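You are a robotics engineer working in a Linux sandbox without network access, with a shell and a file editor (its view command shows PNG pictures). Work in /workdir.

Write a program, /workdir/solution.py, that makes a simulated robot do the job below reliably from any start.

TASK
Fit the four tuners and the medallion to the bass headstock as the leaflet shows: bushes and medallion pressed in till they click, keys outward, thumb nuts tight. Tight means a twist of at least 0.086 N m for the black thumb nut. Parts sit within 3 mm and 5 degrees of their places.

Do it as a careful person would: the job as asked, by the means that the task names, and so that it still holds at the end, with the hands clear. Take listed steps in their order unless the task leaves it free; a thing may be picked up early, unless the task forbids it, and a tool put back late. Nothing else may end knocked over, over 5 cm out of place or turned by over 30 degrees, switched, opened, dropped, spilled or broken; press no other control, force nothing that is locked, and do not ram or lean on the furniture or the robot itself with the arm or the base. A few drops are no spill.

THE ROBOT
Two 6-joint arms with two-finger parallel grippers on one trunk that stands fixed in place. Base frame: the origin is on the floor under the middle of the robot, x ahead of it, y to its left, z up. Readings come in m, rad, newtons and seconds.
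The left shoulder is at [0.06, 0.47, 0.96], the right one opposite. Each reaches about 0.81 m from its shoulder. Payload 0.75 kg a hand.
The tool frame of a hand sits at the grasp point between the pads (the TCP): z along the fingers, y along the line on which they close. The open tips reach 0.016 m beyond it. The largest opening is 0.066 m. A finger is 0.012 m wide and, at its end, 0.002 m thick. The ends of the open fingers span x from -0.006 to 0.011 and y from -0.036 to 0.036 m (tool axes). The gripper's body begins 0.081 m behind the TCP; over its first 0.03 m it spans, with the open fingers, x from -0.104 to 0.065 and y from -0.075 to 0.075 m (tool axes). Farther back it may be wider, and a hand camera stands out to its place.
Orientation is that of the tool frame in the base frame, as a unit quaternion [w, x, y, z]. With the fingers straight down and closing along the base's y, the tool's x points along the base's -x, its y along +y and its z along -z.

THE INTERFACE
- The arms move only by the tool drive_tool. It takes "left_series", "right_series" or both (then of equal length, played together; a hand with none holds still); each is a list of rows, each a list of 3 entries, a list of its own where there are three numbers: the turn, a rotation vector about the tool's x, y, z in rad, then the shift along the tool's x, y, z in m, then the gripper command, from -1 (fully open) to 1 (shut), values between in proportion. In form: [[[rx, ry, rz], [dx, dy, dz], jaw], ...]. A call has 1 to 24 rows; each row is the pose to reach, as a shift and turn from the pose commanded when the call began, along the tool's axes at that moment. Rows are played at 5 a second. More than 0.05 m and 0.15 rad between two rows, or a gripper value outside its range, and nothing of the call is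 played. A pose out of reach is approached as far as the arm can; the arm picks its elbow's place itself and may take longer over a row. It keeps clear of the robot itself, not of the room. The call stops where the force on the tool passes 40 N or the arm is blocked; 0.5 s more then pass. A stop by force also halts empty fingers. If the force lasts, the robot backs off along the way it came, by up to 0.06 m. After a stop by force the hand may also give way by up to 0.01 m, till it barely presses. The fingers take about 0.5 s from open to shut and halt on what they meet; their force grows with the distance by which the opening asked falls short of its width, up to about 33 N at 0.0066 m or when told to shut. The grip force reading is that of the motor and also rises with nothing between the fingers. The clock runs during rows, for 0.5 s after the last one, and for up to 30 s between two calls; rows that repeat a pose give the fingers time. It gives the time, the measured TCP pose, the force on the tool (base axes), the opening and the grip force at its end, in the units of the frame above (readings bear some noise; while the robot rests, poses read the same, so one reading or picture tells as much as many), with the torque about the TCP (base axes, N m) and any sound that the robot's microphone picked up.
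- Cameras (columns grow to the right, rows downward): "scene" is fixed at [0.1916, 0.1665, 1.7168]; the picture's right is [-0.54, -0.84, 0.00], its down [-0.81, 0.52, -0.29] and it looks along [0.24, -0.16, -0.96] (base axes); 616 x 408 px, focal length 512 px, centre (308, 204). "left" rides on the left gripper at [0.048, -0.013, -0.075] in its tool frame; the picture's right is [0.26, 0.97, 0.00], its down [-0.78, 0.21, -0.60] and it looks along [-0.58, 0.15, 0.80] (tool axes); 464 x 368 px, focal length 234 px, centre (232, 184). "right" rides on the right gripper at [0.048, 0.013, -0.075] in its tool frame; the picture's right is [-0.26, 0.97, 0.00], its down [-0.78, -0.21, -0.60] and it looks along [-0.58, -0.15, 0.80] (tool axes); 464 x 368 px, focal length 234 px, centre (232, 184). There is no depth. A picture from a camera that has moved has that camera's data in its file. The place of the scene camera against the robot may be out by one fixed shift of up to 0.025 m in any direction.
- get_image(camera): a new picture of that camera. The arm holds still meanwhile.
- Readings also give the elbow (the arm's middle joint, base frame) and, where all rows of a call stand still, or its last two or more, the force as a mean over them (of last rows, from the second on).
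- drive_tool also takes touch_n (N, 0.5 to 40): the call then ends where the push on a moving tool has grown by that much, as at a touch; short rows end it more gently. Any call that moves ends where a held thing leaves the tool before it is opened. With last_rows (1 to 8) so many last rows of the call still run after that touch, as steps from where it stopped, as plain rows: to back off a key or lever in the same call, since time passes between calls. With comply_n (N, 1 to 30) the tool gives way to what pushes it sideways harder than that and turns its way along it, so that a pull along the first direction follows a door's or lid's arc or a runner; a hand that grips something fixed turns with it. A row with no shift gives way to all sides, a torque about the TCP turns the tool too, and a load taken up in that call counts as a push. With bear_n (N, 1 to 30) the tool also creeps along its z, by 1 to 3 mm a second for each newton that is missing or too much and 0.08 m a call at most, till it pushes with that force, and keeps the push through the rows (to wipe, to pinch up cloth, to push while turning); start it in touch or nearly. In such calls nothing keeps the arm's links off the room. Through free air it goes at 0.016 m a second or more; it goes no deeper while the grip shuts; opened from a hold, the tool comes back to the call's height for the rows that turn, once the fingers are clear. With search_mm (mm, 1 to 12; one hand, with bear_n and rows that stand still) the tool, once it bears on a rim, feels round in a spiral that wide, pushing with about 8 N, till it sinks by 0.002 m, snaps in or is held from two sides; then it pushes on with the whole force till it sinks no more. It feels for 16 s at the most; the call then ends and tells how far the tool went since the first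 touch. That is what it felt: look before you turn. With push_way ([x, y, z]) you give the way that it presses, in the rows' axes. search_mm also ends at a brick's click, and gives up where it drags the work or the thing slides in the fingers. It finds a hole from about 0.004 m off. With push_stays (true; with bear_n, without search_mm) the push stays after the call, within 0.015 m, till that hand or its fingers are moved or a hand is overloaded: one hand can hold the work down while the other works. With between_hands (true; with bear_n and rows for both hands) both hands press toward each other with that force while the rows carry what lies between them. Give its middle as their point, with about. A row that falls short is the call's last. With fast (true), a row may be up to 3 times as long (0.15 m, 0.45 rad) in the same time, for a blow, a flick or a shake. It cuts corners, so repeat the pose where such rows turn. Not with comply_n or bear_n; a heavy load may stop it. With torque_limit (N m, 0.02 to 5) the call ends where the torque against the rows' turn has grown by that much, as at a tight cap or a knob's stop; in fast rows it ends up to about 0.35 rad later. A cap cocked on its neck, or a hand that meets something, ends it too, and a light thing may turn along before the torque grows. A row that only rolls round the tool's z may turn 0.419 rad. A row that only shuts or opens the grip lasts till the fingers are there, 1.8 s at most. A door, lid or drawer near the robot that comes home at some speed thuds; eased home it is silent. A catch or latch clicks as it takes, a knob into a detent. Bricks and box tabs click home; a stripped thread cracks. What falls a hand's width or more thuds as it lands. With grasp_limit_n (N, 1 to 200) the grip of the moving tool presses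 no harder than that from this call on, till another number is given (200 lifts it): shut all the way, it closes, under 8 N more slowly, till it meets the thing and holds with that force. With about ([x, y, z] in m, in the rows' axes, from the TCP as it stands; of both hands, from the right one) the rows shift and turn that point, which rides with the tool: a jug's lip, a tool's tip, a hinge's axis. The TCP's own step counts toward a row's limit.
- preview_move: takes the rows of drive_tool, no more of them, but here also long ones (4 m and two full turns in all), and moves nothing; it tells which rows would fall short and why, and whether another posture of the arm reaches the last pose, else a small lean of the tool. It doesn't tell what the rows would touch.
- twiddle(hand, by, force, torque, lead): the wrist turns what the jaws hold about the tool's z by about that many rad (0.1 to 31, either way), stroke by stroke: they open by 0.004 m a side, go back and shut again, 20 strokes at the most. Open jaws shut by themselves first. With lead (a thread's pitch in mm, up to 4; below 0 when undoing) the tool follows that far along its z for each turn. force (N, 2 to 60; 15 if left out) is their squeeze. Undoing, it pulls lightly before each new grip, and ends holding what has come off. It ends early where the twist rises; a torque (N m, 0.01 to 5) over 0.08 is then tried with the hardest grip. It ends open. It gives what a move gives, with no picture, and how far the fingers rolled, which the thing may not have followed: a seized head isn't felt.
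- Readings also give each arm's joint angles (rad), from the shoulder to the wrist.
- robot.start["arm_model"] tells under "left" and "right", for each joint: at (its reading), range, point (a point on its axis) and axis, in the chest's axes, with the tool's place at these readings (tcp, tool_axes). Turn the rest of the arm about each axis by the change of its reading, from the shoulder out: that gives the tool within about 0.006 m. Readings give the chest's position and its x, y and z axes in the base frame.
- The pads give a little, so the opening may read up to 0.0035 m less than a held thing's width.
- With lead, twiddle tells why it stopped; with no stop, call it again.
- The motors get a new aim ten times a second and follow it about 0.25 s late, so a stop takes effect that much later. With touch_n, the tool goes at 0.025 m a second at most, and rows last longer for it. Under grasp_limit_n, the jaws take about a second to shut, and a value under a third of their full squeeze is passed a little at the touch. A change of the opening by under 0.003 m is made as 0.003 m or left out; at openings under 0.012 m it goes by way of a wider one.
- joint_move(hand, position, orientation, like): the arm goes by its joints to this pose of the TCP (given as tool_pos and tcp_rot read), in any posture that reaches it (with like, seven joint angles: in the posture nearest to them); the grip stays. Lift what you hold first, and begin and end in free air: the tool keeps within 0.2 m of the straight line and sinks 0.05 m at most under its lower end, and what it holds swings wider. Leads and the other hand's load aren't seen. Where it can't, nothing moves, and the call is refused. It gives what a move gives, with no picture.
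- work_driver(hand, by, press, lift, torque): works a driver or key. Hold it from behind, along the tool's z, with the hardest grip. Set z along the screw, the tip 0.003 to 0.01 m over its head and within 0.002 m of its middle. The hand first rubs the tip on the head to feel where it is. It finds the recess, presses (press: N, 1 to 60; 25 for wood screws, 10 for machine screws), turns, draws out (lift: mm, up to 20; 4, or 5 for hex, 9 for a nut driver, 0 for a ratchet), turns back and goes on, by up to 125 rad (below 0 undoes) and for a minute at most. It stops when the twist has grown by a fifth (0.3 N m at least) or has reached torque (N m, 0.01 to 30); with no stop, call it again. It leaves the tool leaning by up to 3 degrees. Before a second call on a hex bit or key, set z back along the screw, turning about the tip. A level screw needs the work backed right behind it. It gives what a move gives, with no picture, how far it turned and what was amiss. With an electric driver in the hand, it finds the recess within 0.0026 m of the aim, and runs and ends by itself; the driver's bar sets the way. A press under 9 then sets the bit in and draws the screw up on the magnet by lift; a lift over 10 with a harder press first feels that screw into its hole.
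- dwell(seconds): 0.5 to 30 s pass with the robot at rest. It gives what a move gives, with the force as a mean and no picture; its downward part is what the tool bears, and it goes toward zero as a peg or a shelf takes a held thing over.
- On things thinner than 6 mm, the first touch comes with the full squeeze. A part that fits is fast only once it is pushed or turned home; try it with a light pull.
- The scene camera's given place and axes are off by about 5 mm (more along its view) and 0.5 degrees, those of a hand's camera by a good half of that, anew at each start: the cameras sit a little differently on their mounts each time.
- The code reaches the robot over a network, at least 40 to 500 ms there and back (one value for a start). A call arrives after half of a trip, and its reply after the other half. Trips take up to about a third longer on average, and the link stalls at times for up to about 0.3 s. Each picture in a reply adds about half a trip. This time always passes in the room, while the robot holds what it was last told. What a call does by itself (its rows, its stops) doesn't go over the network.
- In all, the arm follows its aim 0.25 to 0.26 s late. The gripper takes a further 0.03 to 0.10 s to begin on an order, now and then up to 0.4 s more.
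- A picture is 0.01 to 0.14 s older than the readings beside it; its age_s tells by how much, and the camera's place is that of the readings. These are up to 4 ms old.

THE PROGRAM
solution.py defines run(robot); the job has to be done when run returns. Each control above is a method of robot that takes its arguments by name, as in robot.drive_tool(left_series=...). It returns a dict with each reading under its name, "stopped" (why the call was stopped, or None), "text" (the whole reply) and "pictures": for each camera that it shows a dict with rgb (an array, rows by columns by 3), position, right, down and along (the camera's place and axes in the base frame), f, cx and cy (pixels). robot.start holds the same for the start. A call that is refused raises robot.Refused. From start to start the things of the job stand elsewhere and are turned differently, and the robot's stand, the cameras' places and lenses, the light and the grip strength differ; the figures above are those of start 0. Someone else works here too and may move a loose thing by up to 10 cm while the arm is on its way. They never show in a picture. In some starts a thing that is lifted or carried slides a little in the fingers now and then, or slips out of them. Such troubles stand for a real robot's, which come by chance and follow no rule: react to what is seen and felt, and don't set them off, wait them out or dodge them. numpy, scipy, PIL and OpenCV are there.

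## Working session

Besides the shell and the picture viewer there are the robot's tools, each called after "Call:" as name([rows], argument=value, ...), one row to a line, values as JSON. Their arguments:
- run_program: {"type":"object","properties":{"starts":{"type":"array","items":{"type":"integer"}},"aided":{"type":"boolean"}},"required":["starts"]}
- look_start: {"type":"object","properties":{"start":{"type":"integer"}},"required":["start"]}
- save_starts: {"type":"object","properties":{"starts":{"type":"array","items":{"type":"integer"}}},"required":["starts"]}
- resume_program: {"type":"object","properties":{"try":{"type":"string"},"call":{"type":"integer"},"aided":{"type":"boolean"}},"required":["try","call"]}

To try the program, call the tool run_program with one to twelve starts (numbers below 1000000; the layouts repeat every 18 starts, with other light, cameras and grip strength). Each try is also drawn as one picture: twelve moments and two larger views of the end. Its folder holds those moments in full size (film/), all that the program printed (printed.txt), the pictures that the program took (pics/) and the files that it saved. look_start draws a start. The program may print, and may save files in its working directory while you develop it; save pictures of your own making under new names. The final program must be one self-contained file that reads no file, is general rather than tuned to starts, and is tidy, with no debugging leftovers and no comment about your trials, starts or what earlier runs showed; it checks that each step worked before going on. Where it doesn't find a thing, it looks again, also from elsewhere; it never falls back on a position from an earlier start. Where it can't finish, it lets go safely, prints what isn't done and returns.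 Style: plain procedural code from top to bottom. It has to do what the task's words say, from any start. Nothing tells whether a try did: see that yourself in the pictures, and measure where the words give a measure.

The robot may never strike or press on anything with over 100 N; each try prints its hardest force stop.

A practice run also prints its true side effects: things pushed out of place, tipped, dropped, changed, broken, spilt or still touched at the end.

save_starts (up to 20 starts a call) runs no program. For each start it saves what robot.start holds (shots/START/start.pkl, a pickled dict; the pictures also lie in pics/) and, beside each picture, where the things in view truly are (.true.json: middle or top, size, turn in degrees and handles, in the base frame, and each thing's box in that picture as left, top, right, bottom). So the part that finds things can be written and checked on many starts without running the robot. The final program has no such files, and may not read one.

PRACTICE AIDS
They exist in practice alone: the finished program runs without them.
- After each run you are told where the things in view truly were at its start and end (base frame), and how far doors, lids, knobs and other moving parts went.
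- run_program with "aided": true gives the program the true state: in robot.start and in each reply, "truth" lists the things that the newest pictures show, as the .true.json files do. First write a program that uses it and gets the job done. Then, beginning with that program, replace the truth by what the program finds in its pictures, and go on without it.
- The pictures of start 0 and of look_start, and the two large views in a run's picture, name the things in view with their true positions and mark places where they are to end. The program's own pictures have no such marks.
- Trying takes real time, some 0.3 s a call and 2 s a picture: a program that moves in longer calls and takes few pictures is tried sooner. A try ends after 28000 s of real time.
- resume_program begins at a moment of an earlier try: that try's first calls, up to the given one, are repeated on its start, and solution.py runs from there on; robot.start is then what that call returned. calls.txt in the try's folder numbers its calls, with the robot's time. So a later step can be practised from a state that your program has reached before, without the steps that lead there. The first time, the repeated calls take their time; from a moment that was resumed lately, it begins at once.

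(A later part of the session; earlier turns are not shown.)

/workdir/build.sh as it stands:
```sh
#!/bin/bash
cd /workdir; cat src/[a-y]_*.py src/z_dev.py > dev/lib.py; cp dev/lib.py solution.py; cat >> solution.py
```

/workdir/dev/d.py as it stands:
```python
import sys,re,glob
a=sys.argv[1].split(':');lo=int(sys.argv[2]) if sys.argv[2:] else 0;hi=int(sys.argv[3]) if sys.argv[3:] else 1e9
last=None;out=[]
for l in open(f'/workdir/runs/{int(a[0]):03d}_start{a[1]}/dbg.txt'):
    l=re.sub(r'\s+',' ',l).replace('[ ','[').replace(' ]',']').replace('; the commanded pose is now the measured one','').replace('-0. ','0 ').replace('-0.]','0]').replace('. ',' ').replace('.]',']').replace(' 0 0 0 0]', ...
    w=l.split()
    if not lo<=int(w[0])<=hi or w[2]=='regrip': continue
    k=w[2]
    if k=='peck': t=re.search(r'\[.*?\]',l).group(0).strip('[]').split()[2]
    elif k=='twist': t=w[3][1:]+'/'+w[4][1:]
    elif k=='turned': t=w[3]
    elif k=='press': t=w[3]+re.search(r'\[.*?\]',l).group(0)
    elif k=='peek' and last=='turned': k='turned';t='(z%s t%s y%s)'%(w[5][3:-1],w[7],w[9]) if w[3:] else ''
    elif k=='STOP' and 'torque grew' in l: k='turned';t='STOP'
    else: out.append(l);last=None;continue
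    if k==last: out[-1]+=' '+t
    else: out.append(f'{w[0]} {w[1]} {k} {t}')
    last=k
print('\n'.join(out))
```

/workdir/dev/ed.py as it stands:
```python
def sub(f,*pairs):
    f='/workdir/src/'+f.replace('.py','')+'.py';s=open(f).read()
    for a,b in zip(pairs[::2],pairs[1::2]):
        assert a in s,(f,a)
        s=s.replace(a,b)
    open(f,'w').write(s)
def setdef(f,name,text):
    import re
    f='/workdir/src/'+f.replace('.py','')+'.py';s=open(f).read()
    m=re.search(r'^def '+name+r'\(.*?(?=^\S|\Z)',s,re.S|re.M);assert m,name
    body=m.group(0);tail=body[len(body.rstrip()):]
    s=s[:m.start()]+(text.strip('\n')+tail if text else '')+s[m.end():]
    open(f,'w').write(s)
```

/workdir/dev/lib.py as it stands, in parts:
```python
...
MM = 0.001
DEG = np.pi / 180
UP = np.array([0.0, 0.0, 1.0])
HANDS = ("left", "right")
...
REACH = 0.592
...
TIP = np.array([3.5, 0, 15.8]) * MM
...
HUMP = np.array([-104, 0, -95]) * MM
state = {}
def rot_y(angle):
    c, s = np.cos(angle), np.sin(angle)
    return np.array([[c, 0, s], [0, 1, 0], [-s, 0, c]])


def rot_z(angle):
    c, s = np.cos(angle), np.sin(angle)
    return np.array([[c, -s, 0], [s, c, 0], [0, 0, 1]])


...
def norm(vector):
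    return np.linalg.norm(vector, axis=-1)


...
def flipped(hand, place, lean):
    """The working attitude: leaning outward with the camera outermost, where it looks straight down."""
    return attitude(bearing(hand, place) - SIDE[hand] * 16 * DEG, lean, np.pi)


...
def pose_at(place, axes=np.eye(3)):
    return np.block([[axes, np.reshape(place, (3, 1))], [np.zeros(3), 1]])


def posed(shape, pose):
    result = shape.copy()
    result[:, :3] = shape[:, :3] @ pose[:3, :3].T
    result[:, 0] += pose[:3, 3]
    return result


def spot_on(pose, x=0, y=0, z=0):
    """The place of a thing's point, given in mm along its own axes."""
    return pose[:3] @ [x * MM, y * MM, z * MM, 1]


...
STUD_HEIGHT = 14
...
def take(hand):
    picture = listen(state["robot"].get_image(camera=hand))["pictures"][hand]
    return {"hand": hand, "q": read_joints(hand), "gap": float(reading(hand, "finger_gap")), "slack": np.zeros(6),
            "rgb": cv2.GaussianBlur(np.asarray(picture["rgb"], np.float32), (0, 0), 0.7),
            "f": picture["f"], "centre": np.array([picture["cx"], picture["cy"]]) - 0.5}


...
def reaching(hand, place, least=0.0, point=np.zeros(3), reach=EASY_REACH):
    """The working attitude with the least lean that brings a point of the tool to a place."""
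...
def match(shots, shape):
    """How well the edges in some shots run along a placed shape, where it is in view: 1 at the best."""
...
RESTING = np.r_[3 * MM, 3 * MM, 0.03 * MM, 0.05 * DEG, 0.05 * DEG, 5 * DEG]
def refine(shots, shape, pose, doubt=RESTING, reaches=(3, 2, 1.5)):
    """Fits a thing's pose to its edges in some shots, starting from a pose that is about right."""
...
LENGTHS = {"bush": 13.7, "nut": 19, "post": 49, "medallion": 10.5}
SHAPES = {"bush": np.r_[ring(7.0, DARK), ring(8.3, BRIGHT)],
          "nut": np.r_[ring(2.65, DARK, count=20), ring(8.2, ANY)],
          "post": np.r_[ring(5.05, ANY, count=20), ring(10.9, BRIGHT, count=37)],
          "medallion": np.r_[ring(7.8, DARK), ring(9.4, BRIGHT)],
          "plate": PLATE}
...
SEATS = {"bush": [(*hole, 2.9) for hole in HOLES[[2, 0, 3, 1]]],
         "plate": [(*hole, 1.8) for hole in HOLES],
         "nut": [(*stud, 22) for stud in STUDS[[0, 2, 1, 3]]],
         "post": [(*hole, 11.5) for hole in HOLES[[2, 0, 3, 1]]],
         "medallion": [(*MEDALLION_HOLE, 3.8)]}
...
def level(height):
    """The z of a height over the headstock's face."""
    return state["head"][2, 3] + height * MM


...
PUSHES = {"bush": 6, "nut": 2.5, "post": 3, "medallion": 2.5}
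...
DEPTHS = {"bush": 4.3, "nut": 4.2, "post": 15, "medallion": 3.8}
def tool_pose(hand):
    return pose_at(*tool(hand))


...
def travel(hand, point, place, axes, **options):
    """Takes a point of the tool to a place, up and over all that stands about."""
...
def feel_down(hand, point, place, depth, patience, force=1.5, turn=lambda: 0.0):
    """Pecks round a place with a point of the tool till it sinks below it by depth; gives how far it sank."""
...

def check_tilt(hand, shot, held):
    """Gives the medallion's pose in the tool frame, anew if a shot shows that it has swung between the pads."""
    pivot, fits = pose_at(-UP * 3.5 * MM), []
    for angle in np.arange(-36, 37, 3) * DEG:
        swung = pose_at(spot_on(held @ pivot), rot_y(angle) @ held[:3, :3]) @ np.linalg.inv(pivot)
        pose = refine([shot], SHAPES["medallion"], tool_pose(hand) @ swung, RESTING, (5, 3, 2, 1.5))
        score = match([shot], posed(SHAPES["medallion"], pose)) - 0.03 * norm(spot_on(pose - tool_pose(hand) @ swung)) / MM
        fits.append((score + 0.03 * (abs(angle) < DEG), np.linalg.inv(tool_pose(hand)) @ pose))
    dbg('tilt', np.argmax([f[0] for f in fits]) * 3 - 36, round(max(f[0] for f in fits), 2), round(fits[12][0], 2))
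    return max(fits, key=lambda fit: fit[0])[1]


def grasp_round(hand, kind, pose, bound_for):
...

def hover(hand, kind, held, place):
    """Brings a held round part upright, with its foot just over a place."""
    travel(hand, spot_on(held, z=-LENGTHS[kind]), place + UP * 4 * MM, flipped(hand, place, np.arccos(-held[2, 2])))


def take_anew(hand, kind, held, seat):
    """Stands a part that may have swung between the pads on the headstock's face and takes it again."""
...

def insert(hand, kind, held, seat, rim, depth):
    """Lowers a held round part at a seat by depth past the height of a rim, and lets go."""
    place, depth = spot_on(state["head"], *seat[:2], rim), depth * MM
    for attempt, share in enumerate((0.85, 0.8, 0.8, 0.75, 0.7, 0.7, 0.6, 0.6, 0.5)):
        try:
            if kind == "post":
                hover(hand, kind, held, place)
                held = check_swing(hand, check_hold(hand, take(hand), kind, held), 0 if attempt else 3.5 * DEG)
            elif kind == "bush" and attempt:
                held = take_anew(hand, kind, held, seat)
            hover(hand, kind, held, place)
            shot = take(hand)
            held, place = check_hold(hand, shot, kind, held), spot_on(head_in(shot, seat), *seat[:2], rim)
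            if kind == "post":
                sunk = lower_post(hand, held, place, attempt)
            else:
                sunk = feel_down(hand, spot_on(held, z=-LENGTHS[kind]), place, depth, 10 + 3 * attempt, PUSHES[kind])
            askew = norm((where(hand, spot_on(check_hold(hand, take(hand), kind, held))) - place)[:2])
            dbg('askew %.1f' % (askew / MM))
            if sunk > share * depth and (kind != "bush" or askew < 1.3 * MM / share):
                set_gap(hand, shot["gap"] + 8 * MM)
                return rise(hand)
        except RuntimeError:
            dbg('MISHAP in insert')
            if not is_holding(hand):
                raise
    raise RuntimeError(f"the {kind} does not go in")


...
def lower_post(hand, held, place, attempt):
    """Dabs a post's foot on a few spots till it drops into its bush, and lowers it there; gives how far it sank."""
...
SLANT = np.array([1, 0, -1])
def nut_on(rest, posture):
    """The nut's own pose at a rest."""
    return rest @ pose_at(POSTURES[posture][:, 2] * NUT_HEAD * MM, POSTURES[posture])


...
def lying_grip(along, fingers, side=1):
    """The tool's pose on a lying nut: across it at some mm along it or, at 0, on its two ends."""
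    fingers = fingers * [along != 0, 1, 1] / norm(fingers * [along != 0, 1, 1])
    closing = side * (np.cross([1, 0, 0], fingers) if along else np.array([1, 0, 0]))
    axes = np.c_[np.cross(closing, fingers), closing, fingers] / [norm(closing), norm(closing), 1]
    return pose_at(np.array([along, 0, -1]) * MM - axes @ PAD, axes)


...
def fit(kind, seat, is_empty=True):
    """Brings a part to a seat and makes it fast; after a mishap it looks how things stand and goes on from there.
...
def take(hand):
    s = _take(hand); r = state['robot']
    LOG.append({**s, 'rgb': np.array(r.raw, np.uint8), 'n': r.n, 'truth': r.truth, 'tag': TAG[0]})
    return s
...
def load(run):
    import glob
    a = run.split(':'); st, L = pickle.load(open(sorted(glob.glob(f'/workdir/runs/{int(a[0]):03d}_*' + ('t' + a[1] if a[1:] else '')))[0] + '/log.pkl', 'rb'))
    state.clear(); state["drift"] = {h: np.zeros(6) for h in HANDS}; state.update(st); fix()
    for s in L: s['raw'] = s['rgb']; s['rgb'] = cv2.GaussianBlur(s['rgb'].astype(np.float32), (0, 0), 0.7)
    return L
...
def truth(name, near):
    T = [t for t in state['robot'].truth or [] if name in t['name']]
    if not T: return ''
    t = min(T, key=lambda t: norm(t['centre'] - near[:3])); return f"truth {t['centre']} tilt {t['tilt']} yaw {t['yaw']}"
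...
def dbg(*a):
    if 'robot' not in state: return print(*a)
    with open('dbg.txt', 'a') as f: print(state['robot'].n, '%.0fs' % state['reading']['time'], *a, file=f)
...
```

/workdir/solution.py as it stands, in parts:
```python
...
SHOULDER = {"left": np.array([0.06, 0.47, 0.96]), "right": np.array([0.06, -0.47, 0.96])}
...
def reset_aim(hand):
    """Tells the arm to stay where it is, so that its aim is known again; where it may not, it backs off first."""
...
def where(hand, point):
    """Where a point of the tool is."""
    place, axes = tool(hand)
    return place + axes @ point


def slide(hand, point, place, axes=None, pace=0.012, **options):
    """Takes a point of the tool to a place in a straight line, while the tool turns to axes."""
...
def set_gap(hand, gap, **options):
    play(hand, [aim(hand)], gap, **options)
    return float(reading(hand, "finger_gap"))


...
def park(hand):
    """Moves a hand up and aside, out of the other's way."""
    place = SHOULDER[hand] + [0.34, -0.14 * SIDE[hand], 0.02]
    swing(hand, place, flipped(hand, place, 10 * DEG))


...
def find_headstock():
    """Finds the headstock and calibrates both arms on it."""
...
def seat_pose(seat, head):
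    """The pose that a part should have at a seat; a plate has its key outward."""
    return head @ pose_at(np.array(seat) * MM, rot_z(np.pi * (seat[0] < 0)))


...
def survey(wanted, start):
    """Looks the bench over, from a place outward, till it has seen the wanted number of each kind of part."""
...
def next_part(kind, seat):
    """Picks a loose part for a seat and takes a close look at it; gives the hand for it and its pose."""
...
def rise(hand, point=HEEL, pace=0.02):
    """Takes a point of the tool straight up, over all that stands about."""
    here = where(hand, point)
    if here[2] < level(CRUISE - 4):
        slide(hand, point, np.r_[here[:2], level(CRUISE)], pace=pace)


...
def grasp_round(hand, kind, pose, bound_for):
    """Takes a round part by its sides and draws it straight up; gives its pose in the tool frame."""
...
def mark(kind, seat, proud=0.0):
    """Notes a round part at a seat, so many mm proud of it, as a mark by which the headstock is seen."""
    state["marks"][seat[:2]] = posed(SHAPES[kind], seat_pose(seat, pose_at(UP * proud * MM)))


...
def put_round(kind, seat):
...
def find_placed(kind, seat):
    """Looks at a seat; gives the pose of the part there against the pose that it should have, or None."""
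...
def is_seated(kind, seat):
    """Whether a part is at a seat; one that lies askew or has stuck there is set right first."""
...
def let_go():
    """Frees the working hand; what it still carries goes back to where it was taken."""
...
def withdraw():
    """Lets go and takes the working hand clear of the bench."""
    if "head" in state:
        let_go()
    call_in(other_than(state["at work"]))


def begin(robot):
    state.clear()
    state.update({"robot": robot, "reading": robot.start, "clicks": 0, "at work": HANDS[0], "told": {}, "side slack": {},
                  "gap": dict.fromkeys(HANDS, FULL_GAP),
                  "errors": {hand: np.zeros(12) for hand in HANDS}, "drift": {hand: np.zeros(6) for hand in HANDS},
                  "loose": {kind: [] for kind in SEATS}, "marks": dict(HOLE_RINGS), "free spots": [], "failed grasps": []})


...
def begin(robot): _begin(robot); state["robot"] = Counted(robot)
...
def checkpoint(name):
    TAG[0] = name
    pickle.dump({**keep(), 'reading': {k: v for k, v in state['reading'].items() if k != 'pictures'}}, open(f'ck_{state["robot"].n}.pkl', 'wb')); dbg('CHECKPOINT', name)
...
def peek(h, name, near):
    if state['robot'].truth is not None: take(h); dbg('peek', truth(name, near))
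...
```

```bash
cd /workdir && export PYTHONPATH=.:$PYTHONPATH && python dev/d.py 73:131 1455 1620 | cut -c1-260 | head -70; ls runs/073_start131 runs/073_start132 | tr '\n' ' '
```

```text
1462 2392s head [0.1 -0.6 0 0 0 -0.2] 0.72
1462 2392s sight3 [-0.1 0.6 -2 0 0 0] 0.68
1462 2392s sight3 [-0.8 -1.5 2.5 0 0 0] 0.32
1462 2392s placed 0.68
1462 2392s CHECKPOINT medallion
1469 2399s sight3 [0 0.1 1.5 0 0 0] 0.97
1469 2399s FETCH medallion right lean 21
1473 2404s sight1 [0.2 0.1] 0.97
1480 2414s at [0.7 0.5 0.3] F [4 0 -1] gap 0.0339
1482 2415s hold [0 -0.1] 0.97 tilt 0.0 gap 0.0182
1483 2418s held [-1.7 -1.5 65.7] F [-2 1 -1] gap 0.0182
1486 2422s hold [0 0] 0.91 tilt 0.9 gap 0.0182
1486 2422s head [-0.1 -0.7 -0.3 0 0 -0.1] 0.62
1487 2424s peck 5 5.1 0.4 0.5 0.2 0.1 0 0.1 0 -0.1 0.1 -0.1 -0.2 -0.2
1501 2441s hold [0.2 0.7] 0.87 tilt 0.5 gap 0.0182
1501 2441s askew 1.1
1503 2443s hold [0.2 0.7 0 0 0 0.1] 0.88 tilt 0.5 gap 0.0182
1503 2443s head [0.2 -0.2 -0.1 0 0 -0.1] 0.6
1504 2444s peck 1.2 0 -0.4 -0.4 -0.1 -0.1 -0.1 0 -0.1 -0.1 -0.6 -0.7 -0.7 -0.9 -0.9 -1.2 -1.3 -1.4
1522 2467s hold [0.2 2] 0.36 tilt 1.6 gap 0.0182
1522 2467s askew 1.7
1524 2469s hold [0.3 1.4] 0.38 tilt 0.6 gap 0.0182
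1524 2469s head [0.4 -0.2 0 0 0 -0.2] 0.56
1525 2470s peck -1.5 -1.2 -1.6 -1.7 -1.7 -1.8 -1.5 -1.8 -1.8 -1.9 -1.9 -1.9 -2 -2 -2 -2 -2.1 -2.1
1542 2493s NOTE tilted [1.58 3.04 -4.69]
1543 2493s hold [-0.2 0 0 0 0 0.3] 0.37 tilt 3.2 gap 0.0182
1543 2493s askew 2.1
1545 2495s hold [-0.2 0.1] 0.39 tilt 0.5 gap 0.0182
1545 2495s head [0 -0.3 -0.1 0 0 -0.1] 0.57
1546 2496s peck 0.3 -1 -2 -2 -2.1 -2.2 -2.3 -2.2 -2.2 -2.4 -2.3 -2.4 -2.5 -2.3 -2.3 -2.4 -2.7 -2.6 -2.7 -2.3 -2.3 -2.3 -2.6 -2.6 -2.7
1571 2529s hold [-0.3 -0.2 0 0 0 -0.1] 0.36 tilt 1.9 gap 0.0182
1571 2529s askew 1.1
1573 2531s hold [-0.3 -0.2] 0.38 tilt 0.5 gap 0.0182
1573 2531s head [0.6 -0.1 0 0 0 -0.2] 0.56
1574 2532s peck -1.4 -2.9 -2.7 -2.8 -2.9 -2.7 -2.8 -2.7 -2.6 -2.6 -2.6 -2.6 -2.9 -2.9 -2.9 -2.9 -2.9 -2.8 -2.9 -2.8 -2.9 -2.8 -2.8 -2.8
1597 2563s NOTE tilted [4 3.13 -3.44]
1598 2563s hold [0 -0.1 0 0 0 -0.2] 0.39 tilt 4.6 gap 0.0182
1598 2563s askew 2.7
1607 2572s head [-0.5 0.1 0 0 0 -0.2] 0.5
1607 2572s sight3 [-1.2 -3.2 1.7 0 0 0] 0.48
1607 2572s placed 0.48
1607 2572s NOTE askew
1617 2586s NOTE square True
runs/073_start131: calls.txt ck_1036.pkl ck_105.pkl ck_1177.pkl ck_1245.pkl ck_1311.pkl ck_1369.pkl ck_142.pkl ck_1462.pkl ck_177.pkl ck_223.pkl ck_398.pkl ck_452.pkl ck_520.pkl ck_53.pkl ck_560.pkl ck_602.pkl ck_71.pkl ck_733.pkl ck_872.pkl dbg.txt film film.png log.pkl moves.pkl pics printed.txt solution.py  runs/073_start132: calls.txt ck_1037.pkl ck_106.pkl ck_140.pkl ck_174.pkl ck_263.pkl ck_458.pkl ck_512.pkl ck_53.pkl ck_577.pkl ck_621.pkl ck_663.pkl ck_71.pkl ck_780.pkl ck_909.pkl dbg.txt film film.png log.pkl moves.pkl pics printed.txt solution.py 
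```

```bash
cd /workdir && export PYTHONPATH=.:$PYTHONPATH && cat > /tmp/m.py <<'E'
import glob,re
for d in sorted(glob.glob('/workdir/runs/07[0-3]_*')+glob.glob('/workdir/runs/06[6-9]_*')):
    try: L=open(d+'/dbg.txt').read().split('\n')
    except: continue
    k=[i for i,l in enumerate(L) if 'CHECKPOINT medallion' in l]
    if not k: continue
    out=[];cur=[]
    for l in L[k[0]:]:
        w=l.split()
        if len(w)<3: continue
        if w[2]=='peck':
            v=re.search(r'\[(.*?)\]',l).group(1).split();cur.append([float(x) for x in v])
        elif w[2]=='askew' and cur:
            first=[i for i,c in enumerate(cur) if c[2]<-1.5]
            out.append('%d:%s'%(len(cur),cur[first[0]] if first else None)+' z%.1f'%cur[-1][2]);cur=[]
        elif w[2]=='FETCH': out.append(' '.join(w[4:]))
        elif w[2]=='press' : break
    print(d[-12:],out[:5])
E
python /tmp/m.py
```

```text
066_start102 ['right lean 22', '7:[-0.5, -0.2, -2.3] z-4.4']
066_start103 ['right lean 21', '9:[-0.4, 0.0, -2.5] z-4.8']
066_start104 ['right lean 24', '11:[-0.4, -0.5, -2.0] z-3.9']
066_start106 ['right lean 21', '9:[0.4, -0.1, -3.7] z-3.9']
066_start107 ['right lean 25', '16:[-0.4, 0.0, -3.2] z-3.4']
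066_start108 ['right lean 22', '4:[-0.7, 0.0, -3.5] z-4.4']
066_start110 ['right lean 23', '5:[-0.4, -0.4, -2.6] z-3.9']
066_start111 ['right lean 23', '6:[-0.6, -0.0, -4.0] z-4.0']
068_start119 ['right lean 26', '6:[-0.6, 0.3, -3.9] z-3.9']
068_start120 ['right lean 22', '10:[-0.5, -0.2, -3.0] z-4.5']
068_start121 ['right lean 21', '7:[-0.1, -0.8, -1.7] z-4.2']
068_start122 ['right lean 24', '9:[-0.4, 0.2, -2.1] z-4.0']
068_start123 ['right lean 24', '5:[-0.4, 0.3, -5.2] z-5.2']
068_start124 ['right lean 21', '7:[-0.5, 0.1, -2.1] z-3.8']
068_start125 ['right lean 25', '6:[-0.2, -0.1, -2.5] z-4.4']
068_start126 ['right lean 22', '7:[0.0, 0.3, -2.2] z-4.7']
068_start127 ['right lean 25', '7:[-1.1, -0.2, -3.7] z-4.3']
068_start128 ['right lean 23', '9:[-0.7, 0.1, -2.1] z-4.4']
068_start129 ['right lean 23', '8:[-0.7, 0.5, -3.7] z-4.8']
068_start130 ['right lean 22', '5:[-0.5, 0.1, -2.3] z-4.4']
073_start131 ['right lean 21', '14:None z-0.2', '18:None z-1.4', '18:[-0.1, -0.7, -1.6] z-2.1', '25:[0.5, -0.6, -2.0] z-2.7']
073_start133 ['right lean 23', '7:[-0.7, 0.1, -3.7] z-5.1']
073_start134 ['right lean 23', '7:[-0.4, -0.2, -4.5] z-4.5']
073_start135 ['right lean 22', '3:[-0.5, -0.0, -1.6] z-5.3']
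073_start136 ['right lean 22', '14:[0.1, -0.3, -3.2] z-3.2', '19:[-0.3, -0.1, -3.7] z-3.5']
073_start137 ['right lean 26', '5:[-0.5, 0.5, -2.4] z-4.3']
073_start138 ['right lean 22', '5:[-0.1, -0.0, -3.2] z-4.3']
073_start139 ['right lean 21', '8:[0.6, 0.0, -2.5] z-4.7']
073_start140 ['right lean 23', '2:[-0.6, 0.2, -4.4] z-4.4']
073_start141 ['right lean 24', '6:[-0.2, 0.1, -4.3] z-4.3']
073_start142 ['right lean 21', '7:[-0.2, 0.1, -3.1] z-4.5']
```

```bash
cd /workdir && export PYTHONPATH=.:$PYTHONPATH && cat > /tmp/m.py <<'E'
import glob,re,numpy as np
np.set_printoptions(precision=2,suppress=True)
A=[];B=[]
for d in sorted(glob.glob('/workdir/runs/07[0-3]_*')+glob.glob('/workdir/runs/06[6-9]_*')):
    try: L=open(d+'/dbg.txt').read().split('\n')
    except: continue
    k=[i for i,l in enumerate(L) if 'CHECKPOINT medallion' in l]
    if not k: continue
    cur=[]
    for l in L[k[0]:]:
        w=l.split()
        if len(w)<3: continue
        if w[2]=='peck':
            v=re.search(r'\[(.*?)\]',l).group(1).split();cur.append([float(x) for x in v])
        elif w[2]=='askew' and cur: break
    c=np.array(cur)
    stuck=c[(abs(c[:,2])<0.9)]; deep=c[c[:,2]<-3]
    if len(deep): A.append(deep[-1,:2])
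    print(d[-12:],'stuck',len(stuck),stuck[:,:2].mean(0) if len(stuck) else '',stuck[:,2].mean().round(1) if len(stuck) else '', 'deep',deep[-1,:2] if len(deep) else '')
print(np.mean(A,0),np.std(A,0))
E
python /tmp/m.py; grep -E "^(14[89].|150.) .*peck" runs/073_start131/dbg.txt | cut -c1-70
```

```text
066_start102 stuck 1 [-1.3 -0.1] -0.3 deep [-0.1 -0. ]
066_start103 stuck 2 [ 0.55 -0.05] 0.1 deep [-0.3 -0. ]
066_start104 stuck 1 [ 0.6 -0.3] -0.7 deep [ 0.1 -0.5]
066_start106 stuck 2 [ 0.15 -0.05] -0.1 deep [ 0.4 -0.1]
066_start107 stuck 5 [0.78 0.14] 0.3 deep [ 0.3 -0. ]
066_start108 stuck 2 [-0.15 -0.45] 0.0 deep [-0.5 -0.2]
066_start110 stuck 1 [-0.8 -0.4] -0.7 deep [ 0.4 -0.2]
066_start111 stuck 3 [-0.13 -0.17] -0.2 deep [-0.6 -0. ]
068_start119 stuck 2 [ 0.7  -0.35] -0.2 deep [-0.6  0.3]
068_start120 stuck 3 [0.33 0.17] -0.4 deep [ 0.2 -0.5]
068_start121 stuck 1 [-0.9 -0.6] 0.3 deep [-0.3 -0.9]
068_start122 stuck 3 [0.27 0.17] -0.5 deep [-0.1 -0.1]
068_start123 stuck 1 [0.1 0.3] -0.8 deep [-0.4  0.3]
068_start124 stuck 2 [-1.1  -0.15] -0.2 deep [ 0.1 -0.2]
068_start125 stuck 2 [0.1 0. ] 0.4 deep [-0.3  0. ]
068_start126 stuck 3 [ 0.2  -0.17] 0.4 deep [-0.1  0.2]
068_start127 stuck 5 [0.46 0.7 ] 0.6 deep [-0.4 -0.3]
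068_start128 stuck 2 [ 0.85 -0.1 ] 0.6 deep [0.  0.1]
068_start129 stuck 3 [-0.27  0.37] -0.5 deep [0.  0.4]
068_start130 stuck 2 [-1.45  0.25] 0.2 deep [ 0.6 -0. ]
073_start131 stuck 12 [-0.12 -0.44] 0.1 deep 
073_start133 stuck 2 [-0.6  -0.05] -0.1 deep [-0.2  0.2]
073_start134 stuck 3 [0.67 0.  ] -0.1 deep [-0.4 -0.2]
073_start135 stuck 0   deep [-0.8  0.3]
073_start136 stuck 1 [-1.3  0.4] 0.6 deep [-0.4 -0.1]
073_start137 stuck 2 [ 0.35 -0.1 ] -0.2 deep [-0.3  0.4]
073_start138 stuck 1 [0.4 0.6] 0.6 deep [-0.7  0. ]
073_start139 stuck 1 [ 0.  -0.4] -0.4 deep [ 0.6 -0.1]
073_start140 stuck 1 [-0.7 -0.5] 0.6 deep [-0.6  0.2]
073_start141 stuck 2 [ 0.35 -0.05] -0.4 deep [-0.2  0.1]
073_start142 stuck 3 [0.53 0.27] 0.0 deep [-0.3  0.1]
[-0.16 -0.03] [0.37 0.28]
1487 2424s peck [ 0.1 -1.2  5. ] F [2 0 0] gap 0.0182
1488 2425s peck [-0.9 -0.4  5.1] F [-3  1  0] gap 0.0182
1489 2427s peck [-1.4 -0.7  0.4] F [7 0 2] gap 0.0185
1490 2428s peck [ 0.2 -0.8  0.5] F [ 6  0 -1] gap 0.0182
1491 2429s peck [-0.9 -1.   0.2] F [3 0 1] gap 0.0182
1492 2431s peck [-0.5 -0.8  0.1] F [0 1 2] gap 0.0182
1493 2432s peck [-0.  -0.7  0. ] F [1 1 4] gap 0.0182
1494 2433s peck [-0.6 -0.5  0.1] F [0 0 2] gap 0.0182
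1495 2434s peck [ 0.4 -0.4 -0. ] F [1 0 1] gap 0.0182
1496 2436s peck [ 0.3 -0.3 -0.1] F [-5  0  2] gap 0.0182
1497 2437s peck [-0.3 -0.2  0.1] F [8 0 1] gap 0.0182
1498 2438s peck [ 0.6  0.1 -0.1] F [-3  0  1] gap 0.0182
1499 2440s peck [ 0.4  0.  -0.2] F [9 0 2] gap 0.0182
1500 2441s peck [ 0.4  0.  -0.2] F [6 1 1] gap 0.0182
1504 2444s peck [-0.3 -0.5  1.2] F [ 8 -1 -1] gap 0.0182
1505 2446s peck [ 1.2 -0.6 -0. ] F [ 7 -2  0] gap 0.0182
1506 2447s peck [ 1.2 -0.5 -0.4] F [9 0 2] gap 0.0182
1507 2448s peck [ 0.8 -0.3 -0.4] F [11  0  4] gap 0.0182
1508 2450s peck [ 0.1 -0.2 -0.1] F [-1  1  2] gap 0.0182
1509 2451s peck [-0.1 -0.2 -0.1] F [-4  1  1] gap 0.0182
```

```bash
cd /workdir/dev && cat > /tmp/e.py <<'E'
from ed import *
setdef('f_skill','check_tilt','''
def check_tilt(hand, shot, held):
    """Gives the medallion's pose in the tool frame, anew if a shot shows that it has swung between the pads."""
    pivot, fits = pose_at(-UP * 3.5 * MM), []
    for angle in np.arange(-36, 37, 3) * DEG:
        swung = tool_pose(hand) @ pose_at(spot_on(held @ pivot), rot_y(angle) @ held[:3, :3]) @ np.linalg.inv(pivot)
        pose = refine([shot], SHAPES["medallion"], swung, RESTING, (5, 3, 2, 1.5))
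        doubt = 0.03 * norm(spot_on(pose - swung)) / MM + 0.08 * (abs(angle) > DEG)
        fits.append((match([shot], posed(SHAPES["medallion"], pose)) - doubt, pose))
    dbg('tilt', np.argmax([f[0] for f in fits]) * 3 - 36, round(max(f[0] for f in fits), 2), round(fits[12][0], 2), truth('medallion', spot_on(pose)))
    return np.linalg.inv(tool_pose(hand)) @ max(fits, key=lambda fit: fit[0])[1]
''')
setdef('f_skill','hover','''
def hover(hand, kind, held, place):
    """Brings a held round part as upright as the reach allows, with its foot just over a place."""
    foot, above = spot_on(held, z=-LENGTHS[kind]), place + UP * 4 * MM
    travel(hand, foot, above, reaching(hand, above, min(np.arctan2(-held[0, 2], -held[2, 2]), 49 * DEG), foot, REACH))
''')
sub('f_skill','''                sunk = lower_post(hand, held, place, attempt)
            else:
''','''                sunk = lower_post(hand, held, place, attempt)
            elif kind == "medallion":
                sunk, held = lower_medallion(hand, held, place, attempt)
            else:
''','''def insert(hand, kind''','''def lower_medallion(hand, held, place, attempt):
    """Feels for the hole round a new spot at each attempt; gives how far the medallion sank upright, and its hold."""
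    spot = place + rot_z(2.4 * attempt)[:, 0] * min(attempt, 1) * MM
    sunk = feel_down(hand, spot_on(held, z=-LENGTHS["medallion"]), spot, DEPTHS["medallion"] * MM, 7, PUSHES["medallion"])
    held = check_tilt(hand, take(hand), held)
    return sunk * ((tool_pose(hand) @ held)[2, 2] > np.cos(16 * DEG)), held


def insert(hand, kind''')
E
PYTHONPATH=.:$PYTHONPATH python /tmp/e.py && cd .. && ./build.sh < /dev/null && cd dev && cat > /tmp/t.py <<'E'
from lib import *
L=load('73:133')
hand='right';place=spot_on(state['head'],0,-87)
for lean in (10,21,35):
    ax=flipped(hand,place,lean*DEG); held=np.linalg.inv(pose_at(place+UP*0.01-ax@TIP,ax))@pose_at(place+UP*0.0145)
    print(lean,np.arctan2(-held[0,2],-held[2,2])/DEG,np.arccos(-held[2,2])/DEG, np.arccos(-reaching(hand,place+UP*4*MM,0,spot_on(held,z=-10.5),REACH)[2,2])/DEG)
E
PYTHONPATH=.:$PYTHONPATH python /tmp/t.py
```

```text
10 -9.999999999999996 9.999999999999975 15.999999999999993
21 -20.999999999999993 21.0 17.000000000000007
35 -35.00000000000002 35.00000000000001 17.000000000000007
```

```bash
cd /workdir/dev && cat > /tmp/e.py <<'E'
from ed import *
sub('f_skill','np.arctan2(-held[0, 2], -held[2, 2])','np.arctan2(held[0, 2], -held[2, 2])')
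E
PYTHONPATH=.:$PYTHONPATH python /tmp/e.py && cd .. && ./build.sh < /dev/null && cd dev && cat > /tmp/t.py <<'E'
from lib import *
L=load('73:133')
held=np.linalg.inv(lying_grip(-5, SLANT)) @ nut_on(np.eye(4), 'lying')
print(np.arctan2(held[0,2],-held[2,2])/DEG, spot_on(held)*1e3, spot_on(held,z=-19)*1e3)
for hand in HANDS:
  for seat in SEATS['nut']:
    place=spot_on(state['head'],*seat[:2],STUD_HEIGHT); foot=spot_on(held,z=-19)
    ax=reaching(hand,place+UP*4*MM,45*DEG,foot,REACH); t=place-ax@foot
    print(hand,seat,np.arccos(-ax[2,2])/DEG,(ax@held[:3,:3])[:,2],((t+ax@HUMP)[2]-level(0))*1e3)
E
PYTHONPATH=.:$PYTHONPATH python /tmp/t.py; grep -n "def hover" -A6 ../src/f_skill.py; grep -n "def lower_medallion" -A8 ../src/f_skill.py
```

```text
45.0 [5.77 0.   9.11] [-7.66  0.   22.55]
left (np.float64(21.0), np.float64(48.05), 22) 45.00000000000001 [0. 0. 1.] 28.99497474683055
left (np.float64(-21.0), np.float64(21.95), 22) 45.00000000000001 [0. 0. 1.] 28.99497474683055
left (np.float64(21.0), np.float64(-21.95), 22) 45.00000000000001 [0. 0. 1.] 28.99497474683055
left (np.float64(-21.0), np.float64(-48.05), 22) 45.00000000000001 [0. 0. 1.] 28.99497474683055
right (np.float64(21.0), np.float64(48.05), 22) 50.0 [-0.04 -0.08  1.  ] 15.756471964557871
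right (np.float64(-21.0), np.float64(21.95), 22) 45.00000000000001 [-0. -0.  1.] 28.99497474683055
right (np.float64(21.0), np.float64(-21.95), 22) 45.00000000000001 [-0. -0.  1.] 28.99497474683055
right (np.float64(-21.0), np.float64(-48.05), 22) 45.00000000000001 [-0. -0.  1.] 28.99497474683055
241:def hover(hand, kind, held, place):
242-    """Brings a held round part as upright as the reach allows, with its foot just over a place."""
243-    foot, above = spot_on(held, z=-LENGTHS[kind]), place + UP * 4 * MM
244-    travel(hand, foot, above, reaching(hand, above, min(np.arctan2(held[0, 2], -held[2, 2]), 49 * DEG), foot, REACH))
245-
246-
247-def take_anew(hand, kind, held, seat):
270:def lower_medallion(hand, held, place, attempt):
271-    """Feels for the hole round a new spot at each attempt; gives how far the medallion sank upright, and its hold."""
272-    spot = place + rot_z(2.4 * attempt)[:, 0] * min(attempt, 1) * MM
273-    sunk = feel_down(hand, spot_on(held, z=-LENGTHS["medallion"]), spot, DEPTHS["medallion"] * MM, 7, PUSHES["medallion"])
274-    held = check_tilt(hand, take(hand), held)
275-    return sunk * ((tool_pose(hand) @ held)[2, 2] > np.cos(16 * DEG)), held
276-
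277-
278-def insert(hand, kind, held, seat, rim, depth):
```

```bash
cd /workdir && cat > dev/x_m.py <<'E'

_lower_medallion = lower_medallion
RNG = [None]
def lower_medallion(hand, held, place, attempt):
    if attempt: return _lower_medallion(hand, held, place, attempt)
    o = rot_z(RNG[0].uniform(0, 6.3))[:, 0] * 2.4 * MM; dbg('WRONG AIM', o * 1e3)
    for k in range(2): sunk = feel_down(hand, spot_on(held, z=-10.5), place + o * (1, 1.3)[k], 3.8 * MM, 12, 3.5)
    held = check_tilt(hand, take(hand), held)
    return sunk * ((tool_pose(hand) @ held)[2, 2] > np.cos(16 * DEG)), held

def _run(robot):
    begin(robot)
    for hand in HANDS: reset_aim(hand)
    for hand in HANDS: park(hand)
    find_headstock()
    survey({'medallion': 1, 'nut': 4}, SHOULDER['right'])
    rng = RNG[0] = np.random.default_rng(int(abs(state['head'][0, 3]) * 1e7))
    checkpoint('medallion')
    try: dbg('NOTE medallion', fit('medallion', SEATS['medallion'][0])); mark('medallion', SEATS['medallion'][0])
    except RuntimeError as e: dbg('GAVE UP', e)
    for seat in SEATS['nut'][:3]:
        put_round('nut', seat); mark('nut', seat, 6)
    seat = SEATS['nut'][3]
    hand, pose = next_part('nut', seat)
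    for k in range(2):
        checkpoint('drop%d' % k)
        held = grasp_round(hand, 'nut', pose, spot_on(state['head'], *seat))
        p = where(hand, TIP)
        if k == 0: slide(hand, TIP, p + np.r_[rng.normal(0, 3, 2), -rng.uniform(15, 40)] * MM + np.r_[0, 0, 0])
        else: slide(hand, TIP, p + np.r_[rng.uniform(-20, 20), rng.uniform(-50, 10), 0] * MM)
        set_gap(hand, 0.02); set_gap(hand, 0.03); state.pop('taken at', None); rise(hand)
        state['loose']['nut'] = []
        checkpoint('fallen%d' % k)
        try:
            for _ in range(3):
                try:
                    let_go(); put_round('nut', seat)
                    if is_seated('nut', seat): break
                except RuntimeError as e:
                    dbg('MISHAP', e)
                    if 'to be seen' in str(e): raise
            else: raise RuntimeError('not seated')
        except RuntimeError as e:
            dbg('GAVE UP', e); break
        dbg('NOTE recovered', k); peek(state['at work'], 'nut', spot_on(state['head'], *seat))
        hand = state['at work']; pose = seat_pose(seat, state['head']) @ find_placed('nut', seat)
    withdraw()
E
./build.sh < dev/x_m.py && python -c "compile(open('solution.py').read(),'s','exec')" && echo ok
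```

```text
ok
```

Call:
run_program(starts=[100,101,102,103,104,105], aided=true)

```text
start 100: the program ran to its end; ended at 884 s after 700 calls; force stops 0; side effects: none; picture: runs/075_start100/film.png
truly, at the start (base frame, m): tuner plate middle [0.452, 0.125, 0.746], turned -86.0 degrees; geared string post middle [0.441, -0.069, 0.769], turned -90.0 degrees; tuner plate middle [0.443, 0.311, 0.746], turned -107.0 degrees; geared string post middle [0.441, -0.123, 0.769], turned -90.0 degrees; tuner plate middle [0.557, 0.203, 0.746], turned -80.0 degrees; geared string post middle [0.441, -0.177, 0.769], turned -90.0 degrees; tuner plate middle [0.583, 0.347, 0.746], turned -77.0 degrees; geared string post middle [0.441, -0.231, 0.769], turned -90.0 degrees; brass bush middle [0.361, 0.18, 0.757], turned -90.0 degrees; black thumb nut middle [0.361, -0.07, 0.766], turned -90.0 degrees; brass bush middle [0.361, 0.13, 0.757], turned -86.0 degrees; black thumb nut middle [0.361, -0.12, 0.766], turned -90.0 degrees; brass bush middle [0.361, 0.08, 0.757], turned -90.0 degrees; black thumb nut middle [0.361, -0.17, 0.766], turned -90.0 degrees; brass bush middle [0.354, 0.045, 0.757], turned -94.0 degrees; black thumb nut middle [0.361, -0.22, 0.766], turned -90.0 degrees
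truly, at the end (base frame, m): tuner plate middle [0.452, 0.125, 0.746], turned -86.0 degrees; geared string post middle [0.441, -0.069, 0.769], turned -90.0 degrees; tuner plate middle [0.443, 0.311, 0.746], turned -107.0 degrees; tuner plate middle [0.557, 0.203, 0.746], turned -80.0 degrees; geared string post middle [0.441, -0.177, 0.769], turned -90.0 degrees; tuner plate middle [0.583, 0.347, 0.746], turned -77.0 degrees; geared string post middle [0.441, -0.231, 0.769], turned -90.0 degrees; brass bush middle [0.361, 0.18, 0.757], turned -90.0 degrees; brass bush middle [0.361, 0.13, 0.757], turned -86.0 degrees; brass bush middle [0.361, 0.08, 0.757], turned -90.0 degrees; black thumb nut middle [0.554, 0.041, 0.801], turned -62.0 degrees; brass bush middle [0.354, 0.045, 0.757], turned -94.0 degrees; black thumb nut middle [0.512, 0.015, 0.801], turned 123.0 degrees; black wound coil middle [0.527, 0.478, 0.746], turned -94.0 degrees; cream wound coil middle [0.587, 0.478, 0.746], turned -87.0 degrees

start 101: the program ran to its end; ended at 817 s after 656 calls; force stops 0; side effects: none; picture: runs/075_start101/film.png
truly, at the start (base frame, m): tuner plate middle [0.465, 0.171, 0.746], turned -104.0 degrees; geared string post middle [0.441, -0.069, 0.769], turned -90.0 degrees; tuner plate middle [0.407, 0.273, 0.746], turned -95.0 degrees; geared string post middle [0.441, -0.123, 0.769], turned -90.0 degrees; tuner plate middle [0.576, 0.194, 0.746], turned -84.0 degrees; geared string post middle [0.441, -0.177, 0.769], turned -90.0 degrees; tuner plate middle [0.569, 0.319, 0.746], turned -63.0 degrees; geared string post middle [0.441, -0.231, 0.769], turned -90.0 degrees; brass bush middle [0.352, 0.166, 0.757], turned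 -80.0 degrees; black thumb nut middle [0.361, -0.07, 0.766], turned -90.0 degrees; brass bush middle [0.361, 0.13, 0.757], turned -90.0 degrees; black thumb nut middle [0.361, -0.12, 0.766], turned -90.0 degrees; brass bush middle [0.361, 0.08, 0.757], turned -90.0 degrees; black thumb nut middle [0.361, -0.17, 0.766], turned -90.0 degrees; brass bush middle [0.373, 0.016, 0.757], turned -89.0 degrees; black thumb nut middle [0.361, -0.22, 0.766], turned -90.0 degrees
truly, at the end (base frame, m): tuner plate middle [0.465, 0.171, 0.746], turned -104.0 degrees; geared string post middle [0.441, -0.069, 0.769], turned -90.0 degrees; tuner plate middle [0.407, 0.273, 0.746], turned -95.0 degrees; geared string post middle [0.441, -0.123, 0.769], turned -90.0 degrees; tuner plate middle [0.576, 0.194, 0.746], turned -84.0 degrees; geared string post middle [0.441, -0.177, 0.769], turned -90.0 degrees; tuner plate middle [0.569, 0.319, 0.746], turned -63.0 degrees; geared string post middle [0.441, -0.231, 0.769], turned -90.0 degrees; brass bush middle [0.352, 0.166, 0.757], turned -80.0 degrees; black thumb nut middle [0.554, 0.111, 0.801], turned -64.0 degrees; brass bush middle [0.361, 0.13, 0.757], turned -90.0 degrees; black thumb nut middle [0.512, 0.085, 0.801], turned -60.0 degrees; brass bush middle [0.361, 0.08, 0.757], turned -90.0 degrees; black thumb nut middle [0.554, 0.041, 0.801], turned -62.0 degrees; brass bush middle [0.373, 0.016, 0.757], turned -89.0 degrees; black thumb nut middle [0.512, 0.015, 0.801], turned 155.0 degrees

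start 102: the program crashed; ended at 645 s after 449 calls; force stops 0; side effects: bt nut3 on the floor; picture: runs/075_start102/film.png
truly, at the start (base frame, m): tuner plate middle [0.451, 0.163, 0.746], turned -77.0 degrees; geared string post middle [0.441, -0.069, 0.769], turned -90.0 degrees; tuner plate middle [0.407, 0.343, 0.746], turned -111.0 degrees; geared string post middle [0.441, -0.123, 0.769], turned -90.0 degrees; tuner plate middle [0.553, 0.22, 0.746], turned -89.0 degrees; geared string post middle [0.441, -0.177, 0.769], turned -90.0 degrees; tuner plate middle [0.67, 0.317, 0.746], turned -89.0 degrees; geared string post middle [0.441, -0.231, 0.769], turned -90.0 degrees; brass bush middle [0.369, 0.166, 0.757], turned -97.0 degrees; black thumb nut middle [0.361, -0.07, 0.766], turned -90.0 degrees; brass bush middle [0.361, 0.13, 0.757], turned -90.0 degrees; black thumb nut middle [0.361, -0.12, 0.766], turned -90.0 degrees; brass bush middle [0.35, 0.093, 0.757], turned -88.0 degrees; black thumb nut middle [0.361, -0.17, 0.766], turned -90.0 degrees; brass bush middle [0.372, 0.048, 0.757], turned -89.0 degrees; black thumb nut middle [0.361, -0.22, 0.766], turned -90.0 degrees
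truly, at the end (base frame, m): tuner plate middle [0.451, 0.163, 0.746], turned -77.0 degrees; geared string post middle [0.441, -0.069, 0.769], turned -90.0 degrees; tuner plate middle [0.407, 0.343, 0.746], turned -111.0 degrees; geared string post middle [0.441, -0.123, 0.769], turned -90.0 degrees; tuner plate middle [0.553, 0.22, 0.746], turned -89.0 degrees; geared string post middle [0.441, -0.177, 0.769], turned -90.0 degrees; tuner plate middle [0.67, 0.317, 0.746], turned -89.0 degrees; geared string post middle [0.441, -0.231, 0.769], turned -90.0 degrees; brass bush middle [0.369, 0.166, 0.757], turned -97.0 degrees; black thumb nut middle [0.554, 0.111, 0.801], turned -62.0 degrees; brass bush middle [0.361, 0.13, 0.757], turned -90.0 degrees; black thumb nut middle [0.512, 0.085, 0.801], turned -65.0 degrees; brass bush middle [0.511, 0.015, 0.791], turned -80.0 degrees; black thumb nut middle [0.554, 0.041, 0.801], turned -62.0 degrees; brass bush middle [0.372, 0.048, 0.757], turned -89.0 degrees; round blue medallion middle [0.533, -0.024, 0.783], turned -92.0 degrees
Traceback (most recent call last):
  File "solution.py", line 1946, in run
    try: _run(robot)
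         ~~~~^^^^^^^
  File "solution.py", line 2043, in _run
    hand = state['at work']; pose = seat_pose(seat, state['head']) @ find_placed('nut', seat)
                                    ~~~~~~~~~~~~~~~~~~~~~~~~~~~~~~~^~~~~~~~~~~~~~~~~~~~~~~~~~
ValueError: matmul: Input operand 1 does not have enough dimensions (has 0, gufunc core with signature (n?,k),(k,m?)->(n?,m?) requires 1)

start 103: the program crashed; ended at 683 s after 456 calls; force stops 0; side effects: none; picture: runs/075_start103/film.png
truly, at the start (base frame, m): tuner plate middle [0.47, 0.202, 0.746], turned -87.0 degrees; geared string post middle [0.441, -0.069, 0.769], turned -90.0 degrees; tuner plate middle [0.452, 0.328, 0.746], turned -127.0 degrees; geared string post middle [0.441, -0.123, 0.769], turned -90.0 degrees; tuner plate middle [0.571, 0.21, 0.746], turned -89.0 degrees; geared string post middle [0.441, -0.177, 0.769], turned -90.0 degrees; tuner plate middle [0.697, 0.293, 0.746], turned -102.0 degrees; geared string post middle [0.441, -0.231, 0.769], turned -90.0 degrees; brass bush middle [0.361, 0.179, 0.757], turned -95.0 degrees; black thumb nut middle [0.361, -0.07, 0.766], turned -90.0 degrees; brass bush middle [0.355, 0.115, 0.757], turned -86.0 degrees; black thumb nut middle [0.361, -0.12, 0.766], turned -90.0 degrees; brass bush middle [0.361, 0.08, 0.757], turned -90.0 degrees; black thumb nut middle [0.361, -0.17, 0.766], turned -90.0 degrees; brass bush middle [0.361, 0.03, 0.757], turned -90.0 degrees; black thumb nut middle [0.361, -0.22, 0.766], turned -90.0 degrees
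truly, at the end (base frame, m): tuner plate middle [0.47, 0.202, 0.746], turned -87.0 degrees; geared string post middle [0.441, -0.069, 0.769], turned -90.0 degrees; geared string post middle [0.441, -0.123, 0.769], turned -90.0 degrees; tuner plate middle [0.571, 0.21, 0.746], turned -89.0 degrees; geared string post middle [0.441, -0.177, 0.769], turned -90.0 degrees; tuner plate middle [0.697, 0.293, 0.746], turned -102.0 degrees; geared string post middle [0.441, -0.231, 0.769], turned -90.0 degrees; black thumb nut middle [0.554, 0.111, 0.801], turned -63.0 degrees; brass bush middle [0.355, 0.115, 0.757], turned -86.0 degrees; black thumb nut middle [0.512, 0.085, 0.801], turned -66.0 degrees; brass bush middle [0.361, 0.08, 0.757], turned -90.0 degrees; black thumb nut middle [0.554, 0.041, 0.801], turned -86.0 degrees; black thumb nut middle [0.512, 0.015, 0.801], turned -45.0 degrees; round blue medallion middle [0.533, -0.024, 0.783], turned -92.0 degrees; tuner leaflet middle [0.704, -0.068, 0.873], turned -101.0 degrees; red jumper middle [0.461, 0.484, 0.748], turned -78.0 degrees
Traceback (most recent call last):
  File "solution.py", line 1946, in run
    try: _run(robot)
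         ~~~~^^^^^^^
  File "solution.py", line 2024, in _run
    held = grasp_round(hand, 'nut', pose, spot_on(state['head'], *seat))
  File "solution.py", line 1060, in grasp_round
    rise(hand, spot_on(held, z=-LENGTHS[kind]), 0.008)
    ~~~~^^^^^^^^^^^^^^^^^^^^^^^^^^^^^^^^^^^^^^^^^^^^^^
  File "solution.py", line 982, in rise
    slide(hand, point, np.r_[here[:2], level(CRUISE)], pace=pace)
    ~~~~~^^^^^^^^^^^^^^^^^^^^^^^^^^^^^^^^^^^^^^^^^^^^^^^^^^^^^^^^
  File "solution.py", line 266, in slide
    follow(hand, path, pace, **options)
    ~~~~~~^^^^^^^^^^^^^^^^^^^^^^^^^^^^^
  File "solution.py", line 222, in follow
    raise RuntimeError(stopped)
RuntimeError: stopped in row 6 (right hand): the held thing left the tool; the commanded pose is now the measured one

start 104: the program ran to its end; ended at 1838 s after 1087 calls; force stops 0; side effects: none; picture: runs/075_start104/film.png
truly, at the start (base frame, m): tuner plate middle [0.461, 0.171, 0.746], turned -117.0 degrees; geared string post middle [0.441, -0.069, 0.769], turned -90.0 degrees; tuner plate middle [0.409, 0.295, 0.746], turned -127.0 degrees; geared string post middle [0.441, -0.123, 0.769], turned -90.0 degrees; tuner plate middle [0.591, 0.203, 0.746], turned -87.0 degrees; geared string post middle [0.441, -0.177, 0.769], turned -90.0 degrees; tuner plate middle [0.697, 0.299, 0.746], turned -47.0 degrees; geared string post middle [0.441, -0.231, 0.769], turned -90.0 degrees; brass bush middle [0.358, 0.165, 0.757], turned -92.0 degrees; black thumb nut middle [0.361, -0.07, 0.766], turned -90.0 degrees; brass bush middle [0.368, 0.115, 0.757], turned -98.0 degrees; black thumb nut middle [0.361, -0.12, 0.766], turned -90.0 degrees; brass bush middle [0.361, 0.08, 0.757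], turned -90.0 degrees; black thumb nut middle [0.361, -0.17, 0.766], turned -90.0 degrees; brass bush middle [0.353, 0.016, 0.757], turned -89.0 degrees; black thumb nut middle [0.361, -0.22, 0.766], turned -90.0 degrees
truly, at the end (base frame, m): tuner plate middle [0.461, 0.171, 0.746], turned -117.0 degrees; geared string post middle [0.441, -0.069, 0.769], turned -90.0 degrees; tuner plate middle [0.409, 0.295, 0.746], turned -127.0 degrees; geared string post middle [0.441, -0.123, 0.769], turned -90.0 degrees; tuner plate middle [0.591, 0.203, 0.746], turned -87.0 degrees; geared string post middle [0.441, -0.177, 0.769], turned -90.0 degrees; tuner plate middle [0.697, 0.299, 0.746], turned -47.0 degrees; geared string post middle [0.441, -0.231, 0.769], turned -90.0 degrees; brass bush middle [0.358, 0.165, 0.757], turned -92.0 degrees; black thumb nut middle [0.554, 0.111, 0.801], turned -64.0 degrees; brass bush middle [0.51, 0.02, 0.791], turned -97.0 degrees; black thumb nut middle [0.512, 0.085, 0.801], turned -67.0 degrees; brass bush middle [0.361, 0.08, 0.757], turned -90.0 degrees; black thumb nut middle [0.554, 0.041, 0.801], turned -60.0 degrees; brass bush middle [0.353, 0.016, 0.757], turned -89.0 degrees; black thumb nut middle [0.466, 0.317, 0.748], turned -112.0 degrees

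start 105: the program ran to its end; ended at 553 s after 461 calls; force stops 0; side effects: none; picture: runs/075_start105/film.png
truly, at the start (base frame, m): tuner plate middle [0.445, 0.088, 0.746], turned -90.0 degrees; geared string post middle [0.441, -0.069, 0.769], turned -90.0 degrees; tuner plate middle [0.428, 0.304, 0.746], turned -120.0 degrees; geared string post middle [0.441, -0.123, 0.769], turned -90.0 degrees; tuner plate middle [0.512, 0.196, 0.746], turned -84.0 degrees; geared string post middle [0.441, -0.177, 0.769], turned -90.0 degrees; tuner plate middle [0.56, 0.351, 0.746], turned -87.0 degrees; geared string post middle [0.441, -0.231, 0.769], turned -90.0 degrees; brass bush middle [0.371, 0.166, 0.757], turned -93.0 degrees; black thumb nut middle [0.361, -0.07, 0.766], turned -90.0 degrees; brass bush middle [0.352, 0.116, 0.757], turned -87.0 degrees; black thumb nut middle [0.361, -0.12, 0.766], turned -90.0 degrees; brass bush middle [0.361, 0.08, 0.757], turned -90.0 degrees; black thumb nut middle [0.361, -0.17, 0.766], turned -90.0 degrees; brass bush middle [0.361, 0.03, 0.757], turned -90.0 degrees; black thumb nut middle [0.361, -0.22, 0.766], turned -90.0 degrees
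truly, at the end (base frame, m): tuner plate middle [0.445, 0.088, 0.746], turned -90.0 degrees; geared string post middle [0.441, -0.069, 0.769], turned -90.0 degrees; tuner plate middle [0.428, 0.304, 0.746], turned -120.0 degrees; geared string post middle [0.441, -0.123, 0.769], turned -90.0 degrees; tuner plate middle [0.512, 0.196, 0.746], turned -84.0 degrees; geared string post middle [0.441, -0.177, 0.769], turned -90.0 degrees; tuner plate middle [0.56, 0.351, 0.746], turned -87.0 degrees; geared string post middle [0.441, -0.231, 0.769], turned -90.0 degrees; brass bush middle [0.371, 0.166, 0.757], turned -93.0 degrees; black thumb nut middle [0.554, 0.111, 0.801], turned -64.0 degrees; brass bush middle [0.352, 0.116, 0.757], turned -87.0 degrees; black thumb nut middle [0.512, 0.085, 0.801], turned -65.0 degrees; brass bush middle [0.361, 0.08, 0.757], turned -90.0 degrees; black thumb nut middle [0.554, 0.041, 0.801], turned -61.0 degrees; brass bush middle [0.361, 0.03, 0.757], turned -90.0 degrees; black thumb nut middle [0.512, 0.015, 0.801], turned -83.0 degrees
```

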